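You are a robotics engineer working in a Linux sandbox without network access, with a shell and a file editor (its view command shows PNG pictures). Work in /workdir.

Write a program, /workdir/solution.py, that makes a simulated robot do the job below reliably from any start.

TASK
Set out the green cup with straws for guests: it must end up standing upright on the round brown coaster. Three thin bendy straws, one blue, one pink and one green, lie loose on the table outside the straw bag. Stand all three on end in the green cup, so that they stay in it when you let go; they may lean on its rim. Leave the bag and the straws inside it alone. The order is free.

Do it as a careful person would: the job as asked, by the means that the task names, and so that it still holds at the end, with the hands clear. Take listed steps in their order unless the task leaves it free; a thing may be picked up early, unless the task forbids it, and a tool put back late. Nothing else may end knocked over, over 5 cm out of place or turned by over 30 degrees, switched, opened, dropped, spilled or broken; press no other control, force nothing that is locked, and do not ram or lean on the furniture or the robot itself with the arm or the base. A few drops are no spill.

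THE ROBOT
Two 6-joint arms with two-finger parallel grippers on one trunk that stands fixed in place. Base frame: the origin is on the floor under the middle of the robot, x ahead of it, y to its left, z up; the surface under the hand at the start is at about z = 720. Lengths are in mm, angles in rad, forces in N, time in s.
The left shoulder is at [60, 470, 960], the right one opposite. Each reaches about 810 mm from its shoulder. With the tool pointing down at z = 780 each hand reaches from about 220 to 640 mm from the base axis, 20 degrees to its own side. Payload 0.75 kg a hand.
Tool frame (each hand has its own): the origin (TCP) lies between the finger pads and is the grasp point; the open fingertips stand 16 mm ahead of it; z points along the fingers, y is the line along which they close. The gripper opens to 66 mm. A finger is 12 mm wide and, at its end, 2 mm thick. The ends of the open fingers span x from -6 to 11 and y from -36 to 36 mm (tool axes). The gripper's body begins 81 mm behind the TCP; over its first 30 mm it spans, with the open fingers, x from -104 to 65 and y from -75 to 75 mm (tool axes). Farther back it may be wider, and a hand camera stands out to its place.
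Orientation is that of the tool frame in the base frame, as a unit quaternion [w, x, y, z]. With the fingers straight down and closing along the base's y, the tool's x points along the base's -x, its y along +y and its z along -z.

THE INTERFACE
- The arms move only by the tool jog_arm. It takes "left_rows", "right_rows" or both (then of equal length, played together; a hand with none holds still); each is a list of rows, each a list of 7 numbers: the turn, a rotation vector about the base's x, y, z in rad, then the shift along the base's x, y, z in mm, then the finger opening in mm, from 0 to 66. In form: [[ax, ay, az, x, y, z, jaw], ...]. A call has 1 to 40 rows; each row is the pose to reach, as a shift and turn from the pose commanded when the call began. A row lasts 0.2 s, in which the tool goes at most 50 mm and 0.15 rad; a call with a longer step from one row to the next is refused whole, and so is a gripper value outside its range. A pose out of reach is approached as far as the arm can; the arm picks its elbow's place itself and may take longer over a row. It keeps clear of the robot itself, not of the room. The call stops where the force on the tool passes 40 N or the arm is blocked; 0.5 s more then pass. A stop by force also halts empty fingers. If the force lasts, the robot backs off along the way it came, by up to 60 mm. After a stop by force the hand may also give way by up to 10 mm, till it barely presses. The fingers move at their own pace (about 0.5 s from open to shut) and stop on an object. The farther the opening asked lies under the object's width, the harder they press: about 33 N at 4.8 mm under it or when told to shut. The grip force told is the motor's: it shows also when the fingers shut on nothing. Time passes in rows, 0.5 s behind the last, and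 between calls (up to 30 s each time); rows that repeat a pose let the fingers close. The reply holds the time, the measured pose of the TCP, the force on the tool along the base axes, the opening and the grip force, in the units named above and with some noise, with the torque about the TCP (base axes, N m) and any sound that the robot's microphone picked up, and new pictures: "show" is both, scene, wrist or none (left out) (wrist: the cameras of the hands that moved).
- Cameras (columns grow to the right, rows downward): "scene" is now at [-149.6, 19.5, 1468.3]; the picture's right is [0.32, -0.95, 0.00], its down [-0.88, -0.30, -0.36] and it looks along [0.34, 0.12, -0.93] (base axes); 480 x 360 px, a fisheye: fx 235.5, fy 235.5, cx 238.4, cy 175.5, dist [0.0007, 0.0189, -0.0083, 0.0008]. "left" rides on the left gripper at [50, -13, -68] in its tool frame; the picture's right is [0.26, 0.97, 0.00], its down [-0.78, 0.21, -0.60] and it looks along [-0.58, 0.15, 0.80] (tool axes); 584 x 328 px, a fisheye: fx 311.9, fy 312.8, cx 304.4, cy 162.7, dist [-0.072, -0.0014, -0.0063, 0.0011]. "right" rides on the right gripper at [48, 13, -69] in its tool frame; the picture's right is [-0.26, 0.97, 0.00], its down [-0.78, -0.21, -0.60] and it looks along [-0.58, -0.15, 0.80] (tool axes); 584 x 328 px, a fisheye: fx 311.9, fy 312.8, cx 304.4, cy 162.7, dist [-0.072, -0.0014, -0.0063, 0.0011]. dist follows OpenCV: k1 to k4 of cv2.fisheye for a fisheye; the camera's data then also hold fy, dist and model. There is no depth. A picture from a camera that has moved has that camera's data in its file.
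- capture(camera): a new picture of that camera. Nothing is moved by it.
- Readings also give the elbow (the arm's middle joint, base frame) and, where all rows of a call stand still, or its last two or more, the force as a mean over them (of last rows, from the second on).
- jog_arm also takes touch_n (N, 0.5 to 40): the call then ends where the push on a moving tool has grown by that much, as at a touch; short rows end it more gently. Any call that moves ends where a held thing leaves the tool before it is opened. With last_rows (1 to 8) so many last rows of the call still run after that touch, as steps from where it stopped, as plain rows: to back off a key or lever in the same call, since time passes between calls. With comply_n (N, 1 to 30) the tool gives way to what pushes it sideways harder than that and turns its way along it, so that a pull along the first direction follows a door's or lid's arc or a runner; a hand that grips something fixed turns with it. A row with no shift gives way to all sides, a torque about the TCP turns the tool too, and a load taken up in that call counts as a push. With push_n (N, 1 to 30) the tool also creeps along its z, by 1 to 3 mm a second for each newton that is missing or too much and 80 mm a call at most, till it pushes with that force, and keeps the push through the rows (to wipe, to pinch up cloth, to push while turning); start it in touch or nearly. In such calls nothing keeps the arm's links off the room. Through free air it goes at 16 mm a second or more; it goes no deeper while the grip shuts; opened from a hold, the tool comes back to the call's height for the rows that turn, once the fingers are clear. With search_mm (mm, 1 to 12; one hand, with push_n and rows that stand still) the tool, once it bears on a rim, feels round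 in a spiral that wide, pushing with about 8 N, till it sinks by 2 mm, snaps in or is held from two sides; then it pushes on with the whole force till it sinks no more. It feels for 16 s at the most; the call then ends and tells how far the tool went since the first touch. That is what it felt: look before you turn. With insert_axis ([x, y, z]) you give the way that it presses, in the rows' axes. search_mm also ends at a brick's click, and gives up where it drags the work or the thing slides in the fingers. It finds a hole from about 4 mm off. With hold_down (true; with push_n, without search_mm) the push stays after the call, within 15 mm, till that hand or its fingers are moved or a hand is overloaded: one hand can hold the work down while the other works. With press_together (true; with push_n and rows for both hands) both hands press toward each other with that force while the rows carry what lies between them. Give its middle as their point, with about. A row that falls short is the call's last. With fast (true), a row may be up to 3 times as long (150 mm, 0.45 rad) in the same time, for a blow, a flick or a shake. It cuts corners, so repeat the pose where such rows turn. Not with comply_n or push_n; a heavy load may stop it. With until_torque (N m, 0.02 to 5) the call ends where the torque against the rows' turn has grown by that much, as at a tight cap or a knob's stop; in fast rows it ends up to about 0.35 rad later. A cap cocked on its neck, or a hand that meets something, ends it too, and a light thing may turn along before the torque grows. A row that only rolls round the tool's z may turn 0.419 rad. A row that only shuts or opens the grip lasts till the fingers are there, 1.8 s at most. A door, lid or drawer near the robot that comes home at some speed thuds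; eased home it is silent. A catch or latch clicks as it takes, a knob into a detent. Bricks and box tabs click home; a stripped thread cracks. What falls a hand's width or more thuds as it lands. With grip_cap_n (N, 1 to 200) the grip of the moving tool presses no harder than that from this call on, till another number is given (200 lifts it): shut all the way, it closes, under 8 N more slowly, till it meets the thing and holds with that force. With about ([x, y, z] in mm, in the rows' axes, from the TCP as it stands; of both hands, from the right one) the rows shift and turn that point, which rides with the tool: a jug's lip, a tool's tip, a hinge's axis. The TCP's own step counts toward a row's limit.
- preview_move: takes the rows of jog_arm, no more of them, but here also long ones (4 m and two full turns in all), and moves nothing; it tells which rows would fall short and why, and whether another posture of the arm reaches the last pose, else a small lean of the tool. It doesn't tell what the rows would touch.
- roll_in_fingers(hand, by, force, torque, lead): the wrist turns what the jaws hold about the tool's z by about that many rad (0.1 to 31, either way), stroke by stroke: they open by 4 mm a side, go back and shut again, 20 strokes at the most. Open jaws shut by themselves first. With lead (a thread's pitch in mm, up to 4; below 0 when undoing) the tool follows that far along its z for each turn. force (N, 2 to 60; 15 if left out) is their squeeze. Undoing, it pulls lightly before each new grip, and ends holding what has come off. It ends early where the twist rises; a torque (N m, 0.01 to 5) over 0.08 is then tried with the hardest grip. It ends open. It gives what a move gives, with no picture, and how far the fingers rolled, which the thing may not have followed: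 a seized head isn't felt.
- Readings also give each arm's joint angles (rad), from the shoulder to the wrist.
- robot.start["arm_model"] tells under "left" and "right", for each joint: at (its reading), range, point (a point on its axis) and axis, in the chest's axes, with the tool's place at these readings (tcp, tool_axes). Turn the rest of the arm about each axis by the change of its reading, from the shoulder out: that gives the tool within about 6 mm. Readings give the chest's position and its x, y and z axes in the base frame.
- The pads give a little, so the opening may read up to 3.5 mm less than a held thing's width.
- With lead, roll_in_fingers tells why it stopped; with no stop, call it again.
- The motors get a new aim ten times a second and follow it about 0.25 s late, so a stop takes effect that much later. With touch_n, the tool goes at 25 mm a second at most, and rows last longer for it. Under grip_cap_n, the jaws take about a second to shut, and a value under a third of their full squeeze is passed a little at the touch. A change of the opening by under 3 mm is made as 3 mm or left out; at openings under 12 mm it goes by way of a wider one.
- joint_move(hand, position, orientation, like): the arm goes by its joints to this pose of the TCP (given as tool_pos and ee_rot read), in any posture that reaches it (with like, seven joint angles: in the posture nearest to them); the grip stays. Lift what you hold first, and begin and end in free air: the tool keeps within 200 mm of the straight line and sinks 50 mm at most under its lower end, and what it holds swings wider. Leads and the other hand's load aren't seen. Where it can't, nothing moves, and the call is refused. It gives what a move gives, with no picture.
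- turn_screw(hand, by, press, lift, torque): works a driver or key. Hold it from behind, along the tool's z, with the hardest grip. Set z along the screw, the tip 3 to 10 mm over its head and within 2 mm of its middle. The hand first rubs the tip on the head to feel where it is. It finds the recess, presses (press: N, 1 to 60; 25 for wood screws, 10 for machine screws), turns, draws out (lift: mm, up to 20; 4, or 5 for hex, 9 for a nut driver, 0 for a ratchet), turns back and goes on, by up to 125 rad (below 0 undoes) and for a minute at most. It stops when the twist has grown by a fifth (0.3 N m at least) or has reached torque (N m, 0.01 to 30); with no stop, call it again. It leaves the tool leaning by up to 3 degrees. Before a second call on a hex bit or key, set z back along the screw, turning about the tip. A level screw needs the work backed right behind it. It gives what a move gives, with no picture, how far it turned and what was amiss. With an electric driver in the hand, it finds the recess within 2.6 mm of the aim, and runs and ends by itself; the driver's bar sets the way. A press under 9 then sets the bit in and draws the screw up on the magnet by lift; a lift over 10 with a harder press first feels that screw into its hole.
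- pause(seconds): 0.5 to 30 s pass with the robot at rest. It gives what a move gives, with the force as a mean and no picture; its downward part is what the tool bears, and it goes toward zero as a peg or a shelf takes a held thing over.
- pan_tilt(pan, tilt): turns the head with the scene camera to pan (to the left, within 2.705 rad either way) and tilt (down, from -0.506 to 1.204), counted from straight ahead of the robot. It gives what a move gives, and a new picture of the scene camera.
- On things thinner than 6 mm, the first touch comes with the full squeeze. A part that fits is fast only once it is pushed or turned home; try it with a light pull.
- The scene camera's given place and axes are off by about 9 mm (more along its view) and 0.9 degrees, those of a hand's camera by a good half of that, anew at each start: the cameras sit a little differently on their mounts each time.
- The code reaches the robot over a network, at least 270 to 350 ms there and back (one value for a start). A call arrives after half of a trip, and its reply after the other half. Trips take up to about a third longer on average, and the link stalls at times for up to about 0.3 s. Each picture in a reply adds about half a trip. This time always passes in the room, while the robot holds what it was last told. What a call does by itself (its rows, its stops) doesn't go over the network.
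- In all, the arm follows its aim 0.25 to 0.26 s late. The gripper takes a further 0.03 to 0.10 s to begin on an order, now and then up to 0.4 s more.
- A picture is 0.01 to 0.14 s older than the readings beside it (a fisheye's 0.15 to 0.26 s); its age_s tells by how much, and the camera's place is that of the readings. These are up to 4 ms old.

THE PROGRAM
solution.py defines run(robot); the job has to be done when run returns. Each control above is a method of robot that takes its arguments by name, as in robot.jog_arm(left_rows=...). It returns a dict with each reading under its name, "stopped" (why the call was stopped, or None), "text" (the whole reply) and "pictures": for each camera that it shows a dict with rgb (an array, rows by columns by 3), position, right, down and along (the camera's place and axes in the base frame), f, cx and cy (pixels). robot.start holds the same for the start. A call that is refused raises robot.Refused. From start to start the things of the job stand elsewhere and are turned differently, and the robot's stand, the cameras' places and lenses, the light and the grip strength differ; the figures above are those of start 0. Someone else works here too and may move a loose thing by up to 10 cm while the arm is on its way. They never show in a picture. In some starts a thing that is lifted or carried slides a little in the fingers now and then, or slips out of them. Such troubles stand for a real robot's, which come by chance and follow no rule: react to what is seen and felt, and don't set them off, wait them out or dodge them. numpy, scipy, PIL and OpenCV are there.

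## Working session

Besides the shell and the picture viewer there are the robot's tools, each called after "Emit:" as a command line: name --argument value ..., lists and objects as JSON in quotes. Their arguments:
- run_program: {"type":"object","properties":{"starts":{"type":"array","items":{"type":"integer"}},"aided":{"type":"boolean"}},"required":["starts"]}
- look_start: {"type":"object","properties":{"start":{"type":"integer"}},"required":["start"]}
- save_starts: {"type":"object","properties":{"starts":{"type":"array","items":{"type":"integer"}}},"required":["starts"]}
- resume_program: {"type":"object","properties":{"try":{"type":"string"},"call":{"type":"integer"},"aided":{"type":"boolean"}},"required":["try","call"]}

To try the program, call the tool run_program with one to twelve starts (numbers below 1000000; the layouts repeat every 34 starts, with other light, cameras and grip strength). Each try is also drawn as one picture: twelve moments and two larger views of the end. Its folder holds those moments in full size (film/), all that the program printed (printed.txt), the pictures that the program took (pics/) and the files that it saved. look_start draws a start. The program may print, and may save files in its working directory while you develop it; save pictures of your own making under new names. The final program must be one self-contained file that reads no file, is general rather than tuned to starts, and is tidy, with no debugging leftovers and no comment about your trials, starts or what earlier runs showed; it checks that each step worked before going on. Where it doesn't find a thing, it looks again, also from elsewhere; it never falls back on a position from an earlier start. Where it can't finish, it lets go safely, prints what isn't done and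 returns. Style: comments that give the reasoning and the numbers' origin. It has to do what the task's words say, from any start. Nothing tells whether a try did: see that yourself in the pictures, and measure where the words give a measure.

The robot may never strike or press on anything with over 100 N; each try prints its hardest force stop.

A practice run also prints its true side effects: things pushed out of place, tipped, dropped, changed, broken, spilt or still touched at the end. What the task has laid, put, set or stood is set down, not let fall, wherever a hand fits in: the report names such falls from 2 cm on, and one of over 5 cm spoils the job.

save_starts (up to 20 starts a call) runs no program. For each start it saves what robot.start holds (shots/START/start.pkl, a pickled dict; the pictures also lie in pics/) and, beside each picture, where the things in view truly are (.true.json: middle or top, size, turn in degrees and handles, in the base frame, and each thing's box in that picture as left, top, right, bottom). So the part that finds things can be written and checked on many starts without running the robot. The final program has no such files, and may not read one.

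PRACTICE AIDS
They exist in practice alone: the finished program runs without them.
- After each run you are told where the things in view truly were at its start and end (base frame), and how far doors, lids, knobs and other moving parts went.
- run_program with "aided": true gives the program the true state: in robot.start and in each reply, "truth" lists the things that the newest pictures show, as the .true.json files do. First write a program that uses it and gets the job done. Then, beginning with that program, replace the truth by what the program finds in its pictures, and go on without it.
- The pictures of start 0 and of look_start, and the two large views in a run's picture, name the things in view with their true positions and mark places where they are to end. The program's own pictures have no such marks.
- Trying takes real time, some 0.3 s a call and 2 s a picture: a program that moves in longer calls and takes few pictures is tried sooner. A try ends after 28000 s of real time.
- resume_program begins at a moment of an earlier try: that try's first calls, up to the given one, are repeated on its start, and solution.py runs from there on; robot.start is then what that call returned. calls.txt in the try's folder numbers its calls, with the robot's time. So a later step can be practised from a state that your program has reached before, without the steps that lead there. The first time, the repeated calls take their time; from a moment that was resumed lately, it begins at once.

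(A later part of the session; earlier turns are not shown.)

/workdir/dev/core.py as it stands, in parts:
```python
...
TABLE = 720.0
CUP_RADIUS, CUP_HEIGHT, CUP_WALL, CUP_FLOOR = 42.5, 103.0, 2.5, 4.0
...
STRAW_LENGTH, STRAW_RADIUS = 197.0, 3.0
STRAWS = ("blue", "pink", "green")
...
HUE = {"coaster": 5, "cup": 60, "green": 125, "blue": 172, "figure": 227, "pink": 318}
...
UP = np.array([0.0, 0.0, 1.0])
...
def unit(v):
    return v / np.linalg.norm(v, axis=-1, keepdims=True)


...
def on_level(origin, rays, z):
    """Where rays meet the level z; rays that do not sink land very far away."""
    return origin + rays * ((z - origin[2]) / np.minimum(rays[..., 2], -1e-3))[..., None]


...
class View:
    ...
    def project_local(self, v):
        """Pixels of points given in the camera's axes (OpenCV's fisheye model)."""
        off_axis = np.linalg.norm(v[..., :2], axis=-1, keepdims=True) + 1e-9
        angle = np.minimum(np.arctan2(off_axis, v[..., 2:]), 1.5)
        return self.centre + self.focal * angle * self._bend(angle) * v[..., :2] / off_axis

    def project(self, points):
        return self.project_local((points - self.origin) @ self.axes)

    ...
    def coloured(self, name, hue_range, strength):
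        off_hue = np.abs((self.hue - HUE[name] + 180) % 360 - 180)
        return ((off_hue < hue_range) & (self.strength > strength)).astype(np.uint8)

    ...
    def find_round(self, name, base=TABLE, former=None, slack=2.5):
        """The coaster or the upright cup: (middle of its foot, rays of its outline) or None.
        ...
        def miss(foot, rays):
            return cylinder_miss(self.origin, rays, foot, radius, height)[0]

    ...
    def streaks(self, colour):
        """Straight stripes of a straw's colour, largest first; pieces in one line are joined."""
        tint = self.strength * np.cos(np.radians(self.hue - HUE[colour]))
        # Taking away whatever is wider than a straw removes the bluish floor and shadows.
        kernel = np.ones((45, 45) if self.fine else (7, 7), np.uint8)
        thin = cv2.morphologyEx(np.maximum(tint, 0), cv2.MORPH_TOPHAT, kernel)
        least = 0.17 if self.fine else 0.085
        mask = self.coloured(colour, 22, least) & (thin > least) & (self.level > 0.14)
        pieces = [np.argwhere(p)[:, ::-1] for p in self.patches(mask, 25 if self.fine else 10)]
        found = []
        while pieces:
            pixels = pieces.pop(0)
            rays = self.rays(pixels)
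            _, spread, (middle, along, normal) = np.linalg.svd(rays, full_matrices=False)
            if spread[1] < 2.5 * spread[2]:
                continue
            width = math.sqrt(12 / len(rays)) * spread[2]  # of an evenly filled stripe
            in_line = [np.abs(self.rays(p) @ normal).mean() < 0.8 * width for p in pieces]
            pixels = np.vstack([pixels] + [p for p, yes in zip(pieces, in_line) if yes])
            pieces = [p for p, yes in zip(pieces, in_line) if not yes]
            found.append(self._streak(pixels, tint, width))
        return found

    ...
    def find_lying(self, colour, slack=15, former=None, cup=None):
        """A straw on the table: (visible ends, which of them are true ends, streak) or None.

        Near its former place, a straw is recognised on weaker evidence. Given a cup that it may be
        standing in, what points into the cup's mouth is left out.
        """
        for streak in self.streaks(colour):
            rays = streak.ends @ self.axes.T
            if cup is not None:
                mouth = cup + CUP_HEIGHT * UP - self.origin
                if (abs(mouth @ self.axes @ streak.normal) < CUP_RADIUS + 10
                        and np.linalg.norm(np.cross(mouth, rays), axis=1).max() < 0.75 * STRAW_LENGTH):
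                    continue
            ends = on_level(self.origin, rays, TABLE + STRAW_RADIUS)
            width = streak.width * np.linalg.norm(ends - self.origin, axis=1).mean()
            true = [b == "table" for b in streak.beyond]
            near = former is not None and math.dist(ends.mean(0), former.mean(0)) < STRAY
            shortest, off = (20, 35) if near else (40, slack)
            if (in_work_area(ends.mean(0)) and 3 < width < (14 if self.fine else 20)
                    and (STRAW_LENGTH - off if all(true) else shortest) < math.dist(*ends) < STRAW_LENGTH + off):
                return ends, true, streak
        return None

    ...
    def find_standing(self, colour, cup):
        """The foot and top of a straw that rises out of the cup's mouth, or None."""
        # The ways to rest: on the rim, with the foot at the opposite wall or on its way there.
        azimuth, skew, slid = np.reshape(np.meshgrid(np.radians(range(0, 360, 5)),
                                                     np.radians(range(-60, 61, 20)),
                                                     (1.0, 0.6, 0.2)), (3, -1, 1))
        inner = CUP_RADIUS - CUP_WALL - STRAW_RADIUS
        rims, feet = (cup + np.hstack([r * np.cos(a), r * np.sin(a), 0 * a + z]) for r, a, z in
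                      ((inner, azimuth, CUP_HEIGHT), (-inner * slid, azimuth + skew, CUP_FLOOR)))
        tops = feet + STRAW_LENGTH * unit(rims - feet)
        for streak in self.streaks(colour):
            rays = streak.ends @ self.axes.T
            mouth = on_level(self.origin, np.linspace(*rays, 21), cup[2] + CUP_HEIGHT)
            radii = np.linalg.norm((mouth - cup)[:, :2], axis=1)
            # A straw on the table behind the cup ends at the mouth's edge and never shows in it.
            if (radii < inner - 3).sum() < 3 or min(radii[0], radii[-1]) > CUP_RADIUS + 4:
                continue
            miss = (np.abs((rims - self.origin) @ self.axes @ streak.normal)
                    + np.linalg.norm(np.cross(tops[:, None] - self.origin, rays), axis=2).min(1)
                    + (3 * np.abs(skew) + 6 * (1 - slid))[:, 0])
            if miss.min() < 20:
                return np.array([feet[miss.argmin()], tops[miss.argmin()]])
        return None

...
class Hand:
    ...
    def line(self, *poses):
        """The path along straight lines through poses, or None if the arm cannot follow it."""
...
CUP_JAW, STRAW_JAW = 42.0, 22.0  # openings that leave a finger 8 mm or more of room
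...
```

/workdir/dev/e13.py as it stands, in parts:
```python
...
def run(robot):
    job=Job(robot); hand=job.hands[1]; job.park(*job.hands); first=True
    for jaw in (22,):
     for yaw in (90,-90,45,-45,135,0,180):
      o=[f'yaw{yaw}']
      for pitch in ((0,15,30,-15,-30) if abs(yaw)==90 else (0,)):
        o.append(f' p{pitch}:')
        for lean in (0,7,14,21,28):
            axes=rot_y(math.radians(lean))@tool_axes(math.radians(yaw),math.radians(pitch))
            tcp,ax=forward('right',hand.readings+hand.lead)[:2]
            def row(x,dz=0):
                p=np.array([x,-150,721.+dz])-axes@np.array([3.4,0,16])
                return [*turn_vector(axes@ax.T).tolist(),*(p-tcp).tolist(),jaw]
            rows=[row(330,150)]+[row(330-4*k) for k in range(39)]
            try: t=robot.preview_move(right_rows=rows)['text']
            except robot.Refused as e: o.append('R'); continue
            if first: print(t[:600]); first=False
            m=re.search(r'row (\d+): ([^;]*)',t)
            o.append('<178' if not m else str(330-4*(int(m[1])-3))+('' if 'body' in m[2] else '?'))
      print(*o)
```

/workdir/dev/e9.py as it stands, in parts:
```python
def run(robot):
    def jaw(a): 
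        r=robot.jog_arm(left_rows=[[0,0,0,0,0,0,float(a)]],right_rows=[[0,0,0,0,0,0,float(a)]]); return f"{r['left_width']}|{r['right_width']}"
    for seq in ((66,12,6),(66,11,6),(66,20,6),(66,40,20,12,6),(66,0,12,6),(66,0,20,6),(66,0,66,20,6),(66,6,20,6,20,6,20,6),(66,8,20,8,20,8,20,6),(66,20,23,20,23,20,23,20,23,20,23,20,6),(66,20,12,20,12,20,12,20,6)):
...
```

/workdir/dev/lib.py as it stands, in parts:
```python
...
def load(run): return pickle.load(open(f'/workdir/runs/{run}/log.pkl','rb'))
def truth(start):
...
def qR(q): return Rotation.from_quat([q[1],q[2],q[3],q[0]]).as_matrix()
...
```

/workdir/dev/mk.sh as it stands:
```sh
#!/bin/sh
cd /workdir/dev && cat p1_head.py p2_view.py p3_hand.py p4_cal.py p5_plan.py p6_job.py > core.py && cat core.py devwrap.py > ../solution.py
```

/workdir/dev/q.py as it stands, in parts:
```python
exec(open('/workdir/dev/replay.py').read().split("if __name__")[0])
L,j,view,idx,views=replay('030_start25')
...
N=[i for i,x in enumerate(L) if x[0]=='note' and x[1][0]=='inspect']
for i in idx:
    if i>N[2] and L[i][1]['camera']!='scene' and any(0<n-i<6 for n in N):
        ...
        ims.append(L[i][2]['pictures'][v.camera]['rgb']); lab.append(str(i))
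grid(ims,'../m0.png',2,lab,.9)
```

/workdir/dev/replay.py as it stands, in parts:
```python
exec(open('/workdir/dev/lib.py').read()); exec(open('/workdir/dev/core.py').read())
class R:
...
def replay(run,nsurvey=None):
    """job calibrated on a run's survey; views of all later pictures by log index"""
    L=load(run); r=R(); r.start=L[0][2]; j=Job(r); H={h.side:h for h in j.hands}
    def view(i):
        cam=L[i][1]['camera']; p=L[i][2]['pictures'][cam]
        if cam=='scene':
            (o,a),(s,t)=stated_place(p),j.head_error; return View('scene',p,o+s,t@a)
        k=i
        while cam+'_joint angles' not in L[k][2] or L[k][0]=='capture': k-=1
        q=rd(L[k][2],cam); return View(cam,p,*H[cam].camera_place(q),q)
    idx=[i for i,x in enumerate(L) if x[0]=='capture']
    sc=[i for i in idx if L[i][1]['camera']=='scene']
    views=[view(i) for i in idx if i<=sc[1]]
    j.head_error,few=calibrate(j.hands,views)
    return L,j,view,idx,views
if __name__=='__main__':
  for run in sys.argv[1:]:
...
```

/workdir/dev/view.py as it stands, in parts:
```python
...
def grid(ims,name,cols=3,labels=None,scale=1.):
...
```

```bash
cd /workdir/dev && cat > t_st.py <<'EOF'
exec(open('replay.py').read().split("if __name__")[0])
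run=sys.argv[1]; ids=[int(a) for a in sys.argv[3:]]; colour=sys.argv[2]
L,j,view,idx,views=replay(run)
ims=[];lab=[]
for i in ids:
    v=view(i); rgb=L[i][2]['pictures'][v.camera]['rgb'].copy()
    cup=v.find_round('cup',TABLE+6)
    tint=v.strength*np.cos(np.radians(v.hue-HUE[colour]))
    thin=cv2.morphologyEx(np.maximum(tint,0),cv2.MORPH_TOPHAT,np.ones((45,45),np.uint8))
    mask=v.coloured(colour,22,.17)&(thin>.17)&(v.level>.14)
    im=rgb.copy(); im[mask>0]=(255,0,0)
    for s in v.streaks(colour):
        p=v.project_local(s.ends); cv2.line(im,tuple(p[0].astype(int)),tuple(p[1].astype(int)),(255,255,0),1)
        print(i,p.ravel(),s.beyond,'w px',s.width*v.focal[0])
    print(i,'cup',cup and cup[0],'standing',cup and v.find_standing(colour,cup[0]))
    c=v.project(cup[0]+CUP_HEIGHT*UP).astype(int)
    x0=max(0,c[0]-110);y0=max(0,c[1]-110)
    for a in (rgb,im):
        crop=a[y0:y0+200,x0:x0+220]; crop=cv2.copyMakeBorder(crop,0,200-crop.shape[0],0,220-crop.shape[1],cv2.BORDER_CONSTANT)
        ims.append(cv2.resize(crop,None,fx=2,fy=2,interpolation=cv2.INTER_NEAREST)); lab.append(str(i))
grid(ims,'../m0.png',4,lab,.8)
EOF
python3 t_st.py 030_start25 green 234 236 290 292
```

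```text
234 [201.7   55.22  88.59  41.87] ['table', 'table'] w px 4.542854873653875
234 [245.61 177.99 258.71 139.42] ['table', 'thing'] w px 1.7953071463999053
234 [251.79 181.03 263.99 141.21] ['table', 'thing'] w px 1.270376760651726
234 cup [538.77 -31.98 726.  ] standing [[553.04 -48.99 730.  ]
 [473.65  11.88 899.71]]
236 [356.39  28.43 351.14   0.22] ['table', 'hidden'] w px 5.434839645272006
236 [305.29 175.91 322.63 145.92] ['table', 'thing'] w px 3.250121603031431
236 cup [537.54 -31.66 726.  ] standing [[ 553.18    1.87  730.  ]
 [ 503.33 -105.02  887.79]]
290 [207.23  49.08  93.16  35.28] ['table', 'table'] w px 4.5172468855341394
290 [262.77 176.65 278.11 141.39] ['table', 'thing'] w px 1.3302886549577486
290 [256.44 174.94 270.89 141.2 ] ['table', 'thing'] w px 1.1419449298437223
290 cup [538.68 -32.22 726.  ] standing [[560.79 -30.29 730.  ]
 [484.38  19.74 904.55]]
292 [354.     0.03 357.63  20.79] ['hidden', 'table'] w px 5.254859357748868
292 [308.43 169.13 329.99 138.25] ['table', 'hidden'] w px 1.2833853983612464
292 cup [536.84 -31.27 726.  ] standing [[ 546.41    4.47  730.  ]
 [ 497.06 -101.38  888.65]]
```

View /workdir/m0.png

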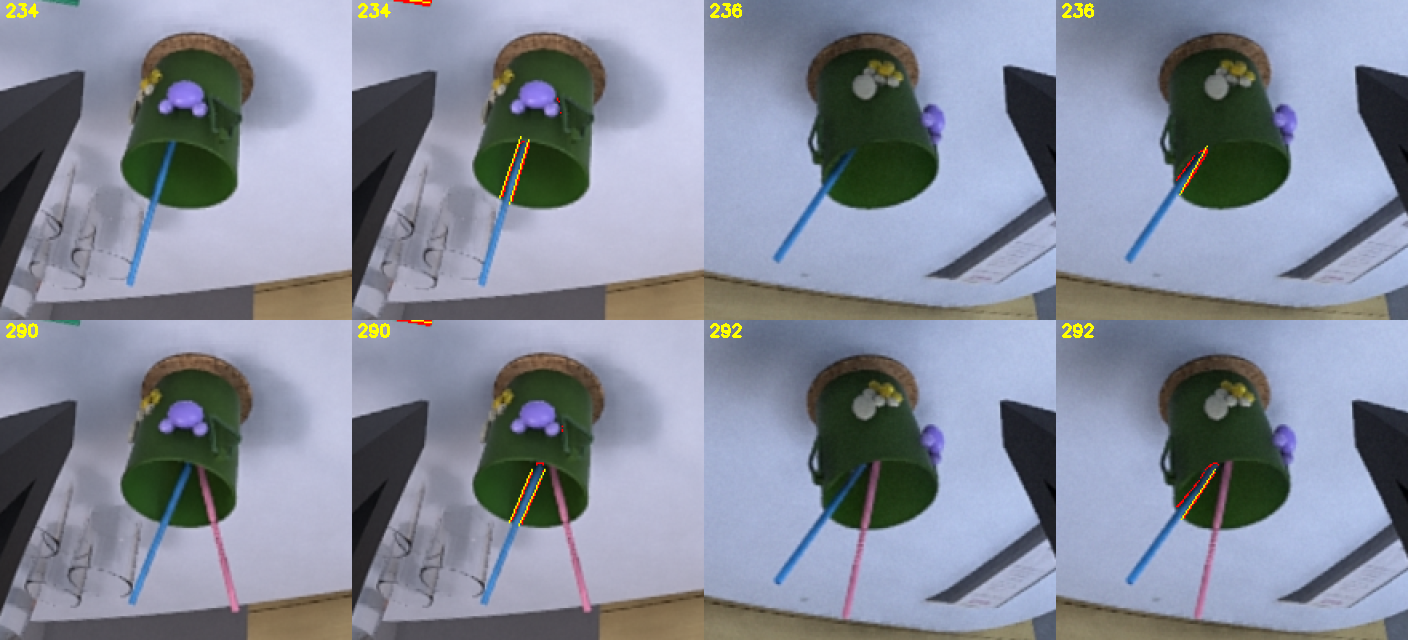

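```bash
cd /workdir/dev && cp -r p*.py old/ && cat > t_st2.py <<'EOF'
exec(open('replay.py').read().split("if __name__")[0])
import os
out=[]
for run in sys.argv[2:]:
    L,j,view,idx,views=replay(run)
    # state per log index
    state={c:'lying' for c in STRAWS}; cur=None; st=[]
    over=False
    for i,(n,k,r) in enumerate(L):
        if n=='note':
            if k[0]=='pinch': cur=k[1]; over=False
            if k[0]=='held': state[cur]='held'
            if k[0]=='over': over=True
        if n=='jog_arm' and cur and state[cur]=='held':
            rows=k.get('left_rows') or k.get('right_rows')
            if rows[-1][6]==STRAW_JAW and len(rows)==1: state[cur]='in' if over else 'lying'
        st.append(dict(state))
    for i in idx[len(views):]:
        if L[i][1]['camera']=='scene': continue
        v=view(i); cup=v.find_round('cup',TABLE+6)
        if not cup: continue
        for c in STRAWS:
            if st[i][c]=='held': continue
            e=v.find_standing(c,cup[0])
            out.append((run,i,c,st[i][c],e is not None,getattr(v,'dbg',None) if e is not None else None,np.linalg.norm(v.origin-cup[0])))
pickle.dump(out,open(sys.argv[1],'wb'))
EOF
python3 - <<'EOF'
s=open('/workdir/dev/core.py').read()
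s=s.replace("            if miss.min() < 20:\n","            if miss.min() < 20:\n                d=np.linalg.norm(cup+CUP_HEIGHT*UP-self.origin); self.dbg=(streak.width*d, math.dist(*streak.ends)*d, miss.min())\n")
open('/workdir/dev/core.py','w').write(s)
EOF
R=$(cd ../runs; ls -d 028_* 029_* 030_start25); A=$(echo $R | cut -d' ' -f1-13); B=$(echo $R | cut -d' ' -f14-); export OMP_NUM_THREADS=1; time (python3 t_st2.py /tmp/a.pkl $A & python3 t_st2.py /tmp/b.pkl $B; wait)
cat > t_st3.py <<'EOF'
import pickle,numpy as np,collections
o=pickle.load(open('/tmp/a.pkl','rb'))+pickle.load(open('/tmp/b.pkl','rb'))
for c in ('blue','pink','green'):
    for s in ('in','lying'):
        x=[e for e in o if e[2]==c and e[3]==s and e[6]>300]
        y=np.array([e[5] for e in x if e[4]])
        print(c,s,len(x),len(y), *(np.round(np.percentile(y,[0,2,10,50,90,100],axis=0).T,1).tolist() if len(y) else ()))
print([(e[0],e[1],e[2],np.round(e[5],1).tolist()) for e in o if e[3]=='lying' and e[4]][:12])
print('thin',[(e[0],e[1],e[2],np.round(e[5],1).tolist()) for e in o if e[3]=='in' and e[4] and e[5][0]<4][:20])
EOF
python3 t_st3.py
```

```text
blue in 141 107 [4.8, 5.5, 5.8, 6.3, 7.0, 9.0] [24.4, 45.7, 108.4, 113.2, 118.3, 122.5] [0.1, 0.8, 2.2, 3.8, 5.4, 7.1]
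blue lying 176 0
pink in 124 109 [3.7, 4.6, 5.0, 5.6, 6.3, 8.3] [44.4, 63.4, 100.6, 114.4, 121.8, 128.3] [1.5, 2.0, 2.8, 4.7, 7.8, 17.0]
pink lying 196 0
green in 128 113 [1.4, 1.6, 5.3, 6.8, 8.5, 19.0] [27.2, 33.9, 49.7, 114.7, 120.0, 128.8] [0.5, 1.4, 2.4, 4.1, 5.9, 8.6]
green lying 191 41 [1.3, 1.4, 1.5, 1.7, 3.0, 8.0] [25.6, 25.7, 34.1, 42.7, 50.6, 54.1] [2.5, 3.4, 4.6, 6.9, 8.6, 11.4]
[('028_start0', 153, 'green', [1.9, 36.4, 7.3]), ('028_start0', 155, 'green', [2.2, 49.4, 5.4]), ('028_start0', 188, 'green', [1.9, 25.8, 5.9]), ('028_start0', 202, 'green', [1.5, 41.4, 5.8]), ('028_start10', 160, 'green', [2.0, 42.7, 5.0]), ('028_start10', 162, 'green', [1.9, 48.6, 6.4]), ('028_start13', 151, 'green', [6.6, 45.1, 4.5]), ('028_start13', 153, 'green', [1.6, 51.7, 8.1]), ('028_start33', 200, 'green', [1.8, 42.0, 5.3]), ('028_start33', 202, 'green', [1.5, 33.0, 6.7]), ('028_start4', 138, 'green', [2.0, 51.5, 7.0]), ('028_start4', 140, 'green', [3.0, 48.0, 4.7])]
thin [('028_start0', 255, 'green', [1.7, 36.5, 6.3]), ('028_start28', 286, 'pink', [3.8, 64.8, 9.4]), ('028_start5', 256, 'green', [1.9, 51.0, 5.6]), ('028_start5', 258, 'green', [1.6, 36.5, 5.7]), ('029_start14', 272, 'green', [1.6, 33.6, 5.3]), ('029_start15', 292, 'green', [1.5, 27.2, 5.7]), ('029_start23', 217, 'green', [1.7, 43.9, 6.0]), ('029_start23', 271, 'pink', [3.7, 112.3, 4.8]), ('029_start23', 271, 'green', [1.4, 34.8, 8.6]), ('029_start24', 284, 'green', [1.6, 29.5, 7.6])]
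real	1m24.951s
user	2m37.565s
sys	0m1.302s
```

```bash
cd /workdir/dev && python3 - <<'EOF'
s=open('p2_view.py').read()
s=s.replace("""        mask = self.coloured(colour, 22, least) & (thin > least) & (self.level > 0.14)
""","""        mask = self.coloured(colour, 22, least) & (thin > least) & (self.level > 0.14)
        if colour == "green":  # in front of the cup, the blue straw's blurred edges have this hue
            mask &= cv2.dilate(self.coloured("blue", 18, 0.35), np.ones((5, 5))) == 0
""")
s=s.replace("""            # A straw on the table behind the cup ends at the mouth's edge and never shows in it.
            if (radii < inner - 3).sum() < 3 or min(radii[0], radii[-1]) > CUP_RADIUS + 4:
                continue
""","""            # It has to show both in the mouth and well beyond it: a straw on the table behind the
            # cup never does the first, a trick of the light inside the cup never the second.
            lower, upper = sorted(radii[[0, -1]])
            if (radii < inner - 3).sum() < 3 or lower > CUP_RADIUS + 4 or upper < CUP_RADIUS + 15:
                continue
""")
open('p2_view.py','w').write(s)
EOF
./mk.sh; python3 - <<'EOF'
s=open('/workdir/dev/core.py').read()
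s=s.replace("            if miss.min() < 20:\n","            if miss.min() < 20:\n                d=np.linalg.norm(cup+CUP_HEIGHT*UP-self.origin); self.dbg=(streak.width*d, math.dist(*streak.ends)*d, miss.min())\n")
open('/workdir/dev/core.py','w').write(s)
EOF
R=$(cd ../runs; ls -d 028_* 029_* 030_start25); A=$(echo $R | cut -d' ' -f1-13); B=$(echo $R | cut -d' ' -f14-); export OMP_NUM_THREADS=1; (python3 t_st2.py /tmp/a.pkl $A & python3 t_st2.py /tmp/b.pkl $B; wait); python3 t_st3.py; python3 - <<'EOF'
import pickle,collections
o=pickle.load(open('/tmp/a.pkl','rb'))+pickle.load(open('/tmp/b.pkl','rb'))
# last two views of each run
by=collections.defaultdict(list)
for e in o: by[e[0]].append(e)
for r,x in by.items():
    ids=sorted({e[1] for e in x})[-4:]
    print(r,*[f"{i}:"+''.join((e[2][0].upper() if e[4] else '-') if e[3]=='in' else '.' for e in x if e[1]==i) for i in ids])
EOF
```

```text
blue in 141 103 [4.8, 5.5, 5.8, 6.3, 7.0, 9.0] [62.1, 96.8, 109.2, 113.3, 118.4, 122.5] [0.1, 0.8, 2.2, 3.8, 5.3, 7.1]
blue lying 176 0
pink in 124 108 [3.7, 4.6, 5.0, 5.6, 6.2, 7.3] [58.4, 68.5, 101.8, 114.5, 121.8, 128.3] [1.5, 2.0, 2.8, 4.7, 7.8, 17.0]
pink lying 196 0
green in 128 103 [4.5, 5.2, 6.1, 6.7, 7.3, 8.5] [42.7, 79.4, 100.4, 115.0, 120.4, 128.8] [0.5, 1.3, 2.3, 4.0, 5.5, 7.4]
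green lying 191 0
[]
thin [('028_start28', 286, 'pink', [3.8, 64.8, 9.4]), ('029_start23', 271, 'pink', [3.7, 112.3, 4.8])]
028_start0 204:BP. 242:BP 253:BPG 255:BP-
028_start10 209:B.G 243:BG 255:BPG 257:B-G
028_start13 199:B.G 232:BG 245:BP- 247:--G
028_start19 252:.PG 282:P- 293:-PG 295:BPG
028_start20 212:.PG 269:PG 280:BP- 282:-PG
028_start22 244:B.G 286:-G 298:BPG 300:-PG
028_start28 238:.PG 273:-G 286:-P- 288:-PG
028_start30 228:B.G 261:BG 283:-PG 285:BPG
028_start33 252:B.G 286:BG 299:B-G 301:BPG
028_start4 186:BP. 221:BP 235:BP- 237:BPG
028_start5 200:BP. 246:BP 256:B-- 258:BP-
028_start7 202:BP. 240:BP 252:BPG 254:BP-
029_start11 215:.PG 254:PG 269:BP- 271:--G
029_start14 219:BP. 254:BP 270:BPG 272:BP-
029_start15 244:.P- 276:PG 290:BP- 292:-P-
029_start18 223:B.G 267:BG 281:B-G 283:BPG
029_start21 239:.PG 277:PG 292:BPG 294:-PG
029_start23 219:B.G 254:B- 269:BPG 271:BP-
029_start24 224:B-. 270:B- 284:BP- 286:B-G
029_start35 207:-P. 242:BP 260:BPG 262:--G
029_start37 257:BP. 294:BP 310:-P- 312:BP-
029_start40 202:-.G 239:BG 256:-PG 258:B-G
029_start8 212:.PG 250:PG 263:BPG 265:-PG
029_start9 311:-P- 346:PG 361:-PG 363:-PG
030_start25 236:-. 274:-. 290:BP. 292:BP.
```

```bash
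cd /workdir/dev && cat > t_st4.py <<'EOF'
exec(open('replay.py').read().split("if __name__")[0])
ims=[];lab=[]
for spec in sys.argv[1:]:
    run,colour,*ids=spec.split(':')
    L,j,view,idx,views=replay(run)
    for i in map(int,ids):
        v=view(i); rgb=L[i][2]['pictures'][v.camera]['rgb'].copy()
        cup=v.find_round('cup',TABLE+6)
        im=rgb.copy()
        for s in v.streaks(colour):
            p=v.project_local(s.ends); cv2.line(im,tuple(p[0].astype(int)),tuple(p[1].astype(int)),(255,255,0),1)
        c=v.project(cup[0]+CUP_HEIGHT*UP).astype(int)
        x0=max(0,c[0]-100);y0=max(0,c[1]-50)
        crop=im[y0:y0+150,x0:x0+200]; crop=cv2.copyMakeBorder(crop,0,150-crop.shape[0],0,200-crop.shape[1],cv2.BORDER_CONSTANT)
        ims.append(cv2.resize(crop,None,fx=2,fy=2,interpolation=cv2.INTER_LINEAR)); lab.append(f'{run} {i} {colour}')
grid(ims,'../m0.png',4,lab,.8)
EOF
python3 t_st4.py 028_start5:green:256:258 029_start15:green:290:292 029_start37:green:310:312 029_start9:blue:361:363
```

```text
(no output)
```

View /workdir/m0.png

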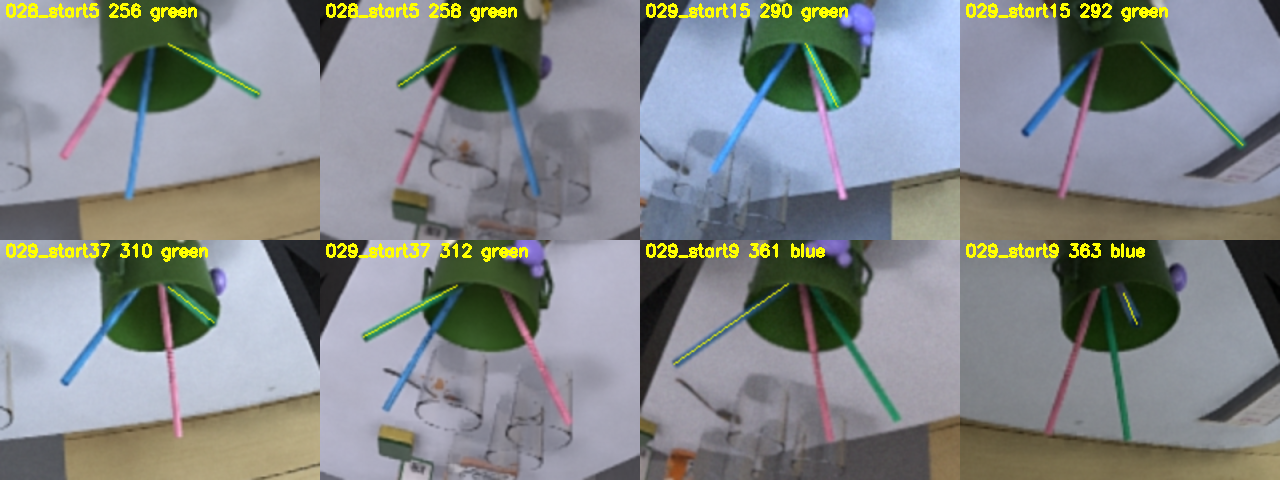

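```bash
cd /workdir/dev && cat > t_st5.py <<'EOF'
exec(open('replay.py').read().split("if __name__")[0])
for spec in sys.argv[1:]:
    run,colour,*ids=spec.split(':')
    L,j,view,idx,views=replay(run)
    for i in map(int,ids):
        self=view(i); cup=self.find_round('cup',TABLE+6)[0]
        azimuth, skew, slid = np.reshape(np.meshgrid(np.radians(range(0, 360, 5)),np.radians(range(-60, 61, 20)),(1.0, 0.6, 0.2)), (3, -1, 1))
        inner = CUP_RADIUS - CUP_WALL - STRAW_RADIUS
        rims, feet = (cup + np.hstack([r * np.cos(a), r * np.sin(a), 0 * a + z]) for r, a, z in ((inner, azimuth, CUP_HEIGHT), (-inner * slid, azimuth + skew, CUP_FLOOR)))
        tops = feet + STRAW_LENGTH * unit(rims - feet)
        for streak in self.streaks(colour)[:1]:
            rays = streak.ends @ self.axes.T
            mouth = on_level(self.origin, np.linspace(*rays, 21), cup[2] + CUP_HEIGHT)
            radii = np.linalg.norm((mouth - cup)[:, :2], axis=1)
            miss = (np.abs((rims - self.origin) @ self.axes @ streak.normal)+ np.linalg.norm(np.cross(tops[:, None] - self.origin, rays), axis=2).min(1)+ (3 * np.abs(skew) + 6 * (1 - slid))[:, 0])
            print(run,i,np.round(radii).astype(int),round(miss.min(),1))
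EOF
python3 t_st5.py 028_start5:green:256:258 029_start15:green:290:292 029_start37:green:310:312 029_start9:blue:361:363
```

```text
028_start5 256 [90 84 78 72 67 62 57 53 49 45 42 39 37 36 35 35 36 37 39 42 44] 3.1
028_start5 258 [69 65 62 59 56 53 50 47 45 43 41 40 38 38 37 37 37 37 38 39 40] 3.1
029_start15 290 [42 38 34 30 27 24 22 20 18 18 19 20 22 24 26 29 32 35 38 41 44] 5.6
029_start15 292 [197 180 165 150 136 123 110  98  87  77  68  59  51  44  39  36  35  35  38  41  46] 5.3
029_start37 310 [43 40 38 35 33 31 30 28 27 27 26 26 27 28 29 30 31 33 35 36 38] 4.0
029_start37 312 [112 105  99  92  86  80  74  69  64  59  54  50  47  44  41  39  38  37  38  38  40] 1.3
029_start9 361 [156 144 133 122 111 101  92  83  75  67  59  52  46  41  38  35  34  34  36  39  43] 3.3
029_start9 363 [14 13 12 11 10 10 10 11 12 13 14 16 18 19 21 23 24 26 28 29 31] 2.9
```

```bash
cd /workdir/dev && python3 - <<'EOF'
s=open('p2_view.py').read()
s=s.replace("""            lower, upper = sorted(radii[[0, -1]])
            if (radii < inner - 3).sum() < 3 or lower > CUP_RADIUS + 4 or upper < CUP_RADIUS + 15:
                continue
""","""            within = (radii < CUP_RADIUS - CUP_WALL).mean() * math.dist(mouth[0], mouth[-1])
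            lower, upper = sorted(radii[[0, -1]])
            if within < 20 or lower > CUP_RADIUS + 6 or upper < CUP_RADIUS + 15:
                continue
""")
s=s.replace("np.linspace(*rays, 21), cup[2] + CUP_HEIGHT)","np.linspace(*rays, 50), cup[2] + CUP_HEIGHT)")
open('p2_view.py','w').write(s)
s=open('t_st2.py').read()
s=s.replace("for i in idx[len(views):]:","for i in idx:").replace("cup=v.find_round('cup',TABLE+6)","cup=v.find_round('cup',TABLE+6*(i>idx[len(views)+4]))")
open('t_st2.py','w').write(s)
EOF
./mk.sh; python3 - <<'EOF'
s=open('/workdir/dev/core.py').read()
s=s.replace("            if miss.min() < 20:\n","            if miss.min() < 20:\n                d=np.linalg.norm(cup+CUP_HEIGHT*UP-self.origin); self.dbg=(streak.width*d, math.dist(*streak.ends)*d, miss.min())\n")
open('/workdir/dev/core.py','w').write(s)
EOF
R=$(cd ../runs; ls -d 027_* 028_* 029_* 030_start25); A=$(echo $R | cut -d' ' -f1-14); B=$(echo $R | cut -d' ' -f15-); export OMP_NUM_THREADS=1; (python3 t_st2.py /tmp/a.pkl $A & python3 t_st2.py /tmp/b.pkl $B; wait); python3 t_st3.py; python3 - <<'EOF'
import pickle,collections
o=pickle.load(open('/tmp/a.pkl','rb'))+pickle.load(open('/tmp/b.pkl','rb'))
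by=collections.defaultdict(list)
for e in o: by[e[0]].append(e)
for r,x in by.items():
    ids=sorted({e[1] for e in x})[-2:]
    print(r[4:],*[f"{i}:"+''.join((e[2][0].upper() if e[4] else '-') if e[3]=='in' else '.' for e in x if e[1]==i) for i in ids],end=' | ')
EOF
```

```text
blue in 156 149 [4.8, 5.5, 5.9, 6.4, 7.5, 9.0] [59.3, 62.1, 88.2, 112.2, 117.5, 122.5] [0.1, 0.8, 1.8, 3.6, 5.2, 11.2]
blue lying 413 0
pink in 139 137 [3.7, 4.5, 5.0, 5.7, 6.3, 7.3] [58.4, 68.7, 91.2, 114.0, 121.1, 128.3] [1.5, 2.0, 2.6, 4.5, 7.2, 17.0]
pink lying 433 0
green in 143 136 [4.5, 5.6, 6.1, 6.7, 7.3, 8.8] [42.7, 69.9, 89.4, 114.0, 119.7, 128.8] [0.5, 1.1, 2.1, 3.8, 5.5, 9.2]
green lying 428 0
[]
thin [('028_start28', 286, 'pink', [3.8, 64.8, 9.4]), ('029_start23', 271, 'pink', [3.7, 112.3, 4.8])]
start12 316:BPG 318:BPG | start16 320:BPG 322:BPG | start17 248:BPG 250:BPG | start0 253:BPG 255:BPG | start10 255:BPG 257:BPG | start13 245:BPG 247:B-G | start19 293:BPG 295:BPG | start20 280:BPG 282:BPG | start22 298:BPG 300:BPG | start28 286:-P- 288:BPG | start30 283:-PG 285:BPG | start33 299:BPG 301:BPG | start4 235:BPG 237:BPG | start5 256:BPG 258:BPG | start7 252:BPG 254:BPG | start11 269:BP- 271:-PG | start14 270:BPG 272:BPG | start15 290:BP- 292:BPG | start18 281:BPG 283:BPG | start21 292:BPG 294:BPG | start23 269:BPG 271:BP- | start24 284:BPG 286:BPG | start35 260:BPG 262:B-G | start37 310:BP- 312:BPG | start40 256:BPG 258:BPG | start8 263:BPG 265:BPG | start9 361:BPG 363:-PG | start25 290:BP. 292:BP. | 
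```

```bash
cd /workdir/dev && ./mk.sh && cat t_plan.py | head -40; python3 - <<'EOF'
exec(open('lib.py').read())
for s in range(34):
    T=truth(s); c=T['cup']; k=T['coaster'][:2]
    d=lambda p:min(math.hypot(p[0]-60,p[1]-470),math.hypot(p[0]-60,p[1]+470))
    a=np.linspace(0,2*np.pi,72); ring=[d(c+r*np.array([math.cos(x),math.sin(x)])) for x in a for r in (60,80,100)]
    print(s,np.round(c),round(d(c)),'coaster',np.round(k),round(d(k)),'beyond',*[round(np.mean(np.array(ring)>m),2) for m in (720,745,775)],'straws',[round(d(m)) for m,_ in T['straws']])
EOF
```

```text
exec(open('/workdir/dev/lib.py').read()); exec(open('/workdir/dev/core.py').read())
class R:
    def note(s,*a): pass
def mkjob(s):
    r=R(); r.start=pickle.load(open(f'/workdir/shots/{s}/start.pkl','rb')); j=Job(r); T=truth(s)
    j.cup=np.r_[T['cup'],720.]; j.coaster=np.r_[T['coaster'][:2],720.]; j.figure=math.radians(T['cupyaw']+82)
    j.lying={c:np.array([m-98.5*u,m+98.5*u]) for c,(m,u) in zip(STRAWS,T['straws'])}
    for c in ['scene','left','right']:
        for t in json.load(open(f'/workdir/shots/{s}/pics/000_{c}.true.json'))['things']:
            if t['name']=='tumbler': j.glasses.append(np.array(t['centre'],float))
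    return j
if __name__=='__main__':
  for s in map(int,sys.argv[1:]):
    j=mkjob(s); t=time.time()
    hand,key,grip,swing,goal=j.choose_for_cup()
    o=f"{s} {key[1][0]} tilt {math.degrees(math.acos(-grip[1][2,2])):.0f} sw {math.degrees(swing):.0f} {'RELAY' if goal[2]==720 else ''} |"
    j.cup=j.coaster+6*UP
    while j.lying:
        P={c:j.choose_for_straw(c) for c in j.lying}; c=min(P,key=lambda c:P[c][0])
        if P[c][0]==math.inf: o+=' IMPOSSIBLE'; break
        p,hand,key,order,way,ho=P[c]; ends=j.lying.pop(c)[::order]; st=in_tool(straw_pinch(ends,*way),ends)
        o+=f" {p:.1f}{hand.side[0]} i{way[0]} p{math.degrees(way[2]):.0f} r{math.degrees(way[3]):.0f}"
        if ho:
            o+=' HAND'; j.tried[c,'handed over']+=1; hand.straw=st; j.travel=lambda *a:True; hand.feel=lambda *a:0; j.release=lambda *a:0
            j.lay_down(hand,c); hand.straw=None; o+=' %d,%d |'%tuple(j.lying[c].mean(0)[:2]); continue
        q,a,d=j.insertion_plans(hand,st)[0]
        o+=f" c{q:.1f} sw{math.degrees(a-bearing(hand,j.cup)):.0f} f{math.degrees(d):.0f} |"
        f=j.cup+4*UP-36*heading(d); j.standing[c]=np.array([f,f+197*(.8*UP+.6*heading(d))])
    print(o,f'{time.time()-t:.0f}s',flush=True)
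0 [542. 298.] 512 coaster [505.  38.] 620 beyond 0.0 0.0 0.0 straws [475, 472, 575]
1 [624. 211.] 621 coaster [537.  10.] 663 beyond 0.01 0.0 0.0 straws [456, 534, 475]
2 [682. 149.] 700 coaster [481.  -5.] 627 beyond 0.44 0.32 0.12 straws [402, 515, 403]
3 [609. 282.] 580 coaster [592.  76.] 662 beyond 0.0 0.0 0.0 straws [455, 607, 554]
4 [725. 251.] 700 coaster [501. 156.] 541 beyond 0.44 0.32 0.13 straws [375, 496, 470]
5 [348. 141.] 438 coaster [590.  45.] 679 beyond 0.0 0.0 0.0 straws [455, 458, 535]
6 [601. 167.] 620 coaster [492. -28.] 618 beyond 0.01 0.0 0.0 straws [438, 516, 365]
7 [634. 304.] 597 coaster [542. 147.] 580 beyond 0.0 0.0 0.0 straws [287, 490, 598]
8 [542.  -6.] 669 coaster [ 579. -165.] 602 beyond 0.07 0.0 0.0 straws [572, 304, 433]
9 [667. 124.] 698 coaster [ 493. -112.] 562 beyond 0.44 0.31 0.12 straws [624, 382, 462]
10 [623. 217.] 617 coaster [562.  40.] 661 beyond 0.0 0.0 0.0 straws [381, 438, 467]
11 [604. 163.] 625 coaster [519. -67.] 611 beyond 0.03 0.0 0.0 straws [435, 466, 437]
12 [550. 178.] 570 coaster [ 598. -167.] 617 beyond 0.0 0.0 0.0 straws [491, 413, 392]
13 [702. 217.] 690 coaster [524.  13.] 651 beyond 0.39 0.25 0.06 straws [371, 388, 413]
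14 [458.  86.] 553 coaster [ 597. -117.] 643 beyond 0.0 0.0 0.0 straws [451, 249, 457]
15 [556. 142.] 595 coaster [516. -49.] 621 beyond 0.0 0.0 0.0 straws [432, 372, 542]
16 [538.  99.] 605 coaster [ 566. -119.] 616 beyond 0.0 0.0 0.0 straws [418, 337, 462]
17 [400. 205.] 431 coaster [449. -97.] 539 beyond 0.0 0.0 0.0 straws [323, 455, 332]
18 [680. 182.] 684 coaster [492.  47.] 605 beyond 0.38 0.19 0.06 straws [359, 490, 519]
19 [403. 181.] 449 coaster [ 465. -100.] 549 beyond 0.0 0.0 0.0 straws [320, 392, 355]
20 [523. 115.] 584 coaster [457. -94.] 547 beyond 0.0 0.0 0.0 straws [464, 399, 305]
21 [561. -20.] 673 coaster [ 580. -149.] 611 beyond 0.13 0.03 0.0 straws [515, 292, 446]
22 [629. 152.] 652 coaster [490. -72.] 586 beyond 0.16 0.04 0.0 straws [399, 344, 515]
23 [642. 187.] 647 coaster [545.   1.] 675 beyond 0.13 0.02 0.0 straws [327, 485, 493]
24 [692. 293.] 656 coaster [644.  97.] 693 beyond 0.18 0.06 0.0 straws [291, 456, 519]
25 [470. 149.] 521 coaster [538. -27.] 652 beyond 0.0 0.0 0.0 straws [416, 480, 407]
26 [678. 225.] 665 coaster [495.  -6.] 636 beyond 0.25 0.07 0.0 straws [463, 370, 441]
27 [673. 160.] 687 coaster [520.  18.] 645 beyond 0.38 0.23 0.06 straws [468, 393, 514]
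28 [623. 179.] 634 coaster [ 595. -109.] 645 beyond 0.06 0.0 0.0 straws [523, 408, 504]
29 [540.  70.] 625 coaster [ 626. -126.] 662 beyond 0.02 0.0 0.0 straws [441, 406, 453]
30 [582. 173.] 600 coaster [502. -20.] 631 beyond 0.0 0.0 0.0 straws [467, 421, 398]
31 [604. 234.] 593 coaster [504.  16.] 635 beyond 0.0 0.0 0.0 straws [463, 506, 573]
32 [503. 139.] 553 coaster [530. -43.] 635 beyond 0.0 0.0 0.0 straws [379, 484, 444]
33 [588. 124.] 631 coaster [519. -56.] 618 beyond 0.06 0.0 0.0 straws [339, 320, 371]
```

```bash
cd /workdir/dev && python3 - <<'EOF'
exec(open('lib.py').read())
import os
seen=set()
for d in sorted(glob.glob('../runs/0[12][0-9]_start*')+glob.glob('../runs/030_start*'),reverse=True):
    run=os.path.basename(d); s=int(run.split('start')[1])
    if not os.path.exists(d+'/log.pkl') or s in seen: continue
    try: L=load(run)
    except Exception as e: continue
    T=truth(s)
    for i,(n,k,r) in enumerate(L):
        if n=='jog_arm' and k.get('grip_cap_n',200)<100:
            side='left' if 'left_rows' in k else 'right'
            p=np.array(r[side+'_tool_pos']); A=qR(r[side+'_ee_rot'])
            cands=[p[:2]+sg*41*unit(A[:2,1]) for sg in (1,-1)]
            off=min(np.linalg.norm(c-T['cup']) for c in cands)
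            seen.add(s)
            if off>25: print(run,'cup',np.round(T['cup']),'cands',*[(np.round(c).tolist(),round(np.linalg.norm(c-T['cup'])),round(math.hypot(c[0]-60,abs(c[1])-470))) for c in cands])
            break
print(len(seen))
st=pickle.load(open('/workdir/shots/0/start.pkl','rb')); print([(j['range']) for j in st['arm_model']['left']['joints']] if 'joints' in st['arm_model']['left'] else st['arm_model']['left'])
EOF
```

```text
029_start37 cup [609. 282.] cands ([646.0, 200.0], 91, 646) ([589.0, 140.0], 143, 623)
029_start15 cup [556. 142.] cands ([447.0, 107.0], 115, 530) ([521.0, 72.0], 79, 609)
028_start20 cup [523. 115.] cands ([378.0, 127.0], 146, 467) ([458.0, 111.0], 65, 536)
028_start10 cup [623. 217.] cands ([570.0, 130.0], 102, 613) ([531.0, 202.0], 93, 542)
027_start12 cup [550. 178.] cands ([517.0, 316.0], 142, 482) ([517.0, 234.0], 64, 515)
012_start6 cup [601. 167.] cands ([377.0, 222.0], 231, 402) ([377.0, 141.0], 226, 457)
32
{'at': [0.72152, 0.18343, 0.00017, 1.40831, -0.00017, 1.56277, 0.72012], 'range': [[-3.05433, 3.05433], [-1.81514, 1.22173], [0.0, 0.0], [0.03491, 3.10669], [-3.05433, 3.05433], [-1.8326, 2.19911], [-3.05433, 3.05433]], 'point': [[60.0, 470.0, -48.0], [60.0, 470.0, 0.0], [60.0, 470.0, 0.0], [145.0, 395.2, 284.1], [295.1, 263.1, 279.9], [370.2, 197.1, 277.8], [369.2, 198.0, 173.1]], 'axis': [[0.0, 0.0, -1.0], [0.6606, 0.7508, 0.0], [0.0, 0.0, 0.0], [0.6606, 0.7508, 0.0], [-0.7506, 0.6604, 0.0209], [0.6606, 0.7508, 0.0002], [0.0096, -0.0087, 0.9999]], 'slides': [False, False, False, False, False, False, False], 'tcp': [368.4, 198.8, 78.1], 'tool_axes': [[-1.0, 0.0006, 0.0088], [0.0007, 1.0, 0.0087], [-0.0088, 0.0087, -0.9999]]}
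```

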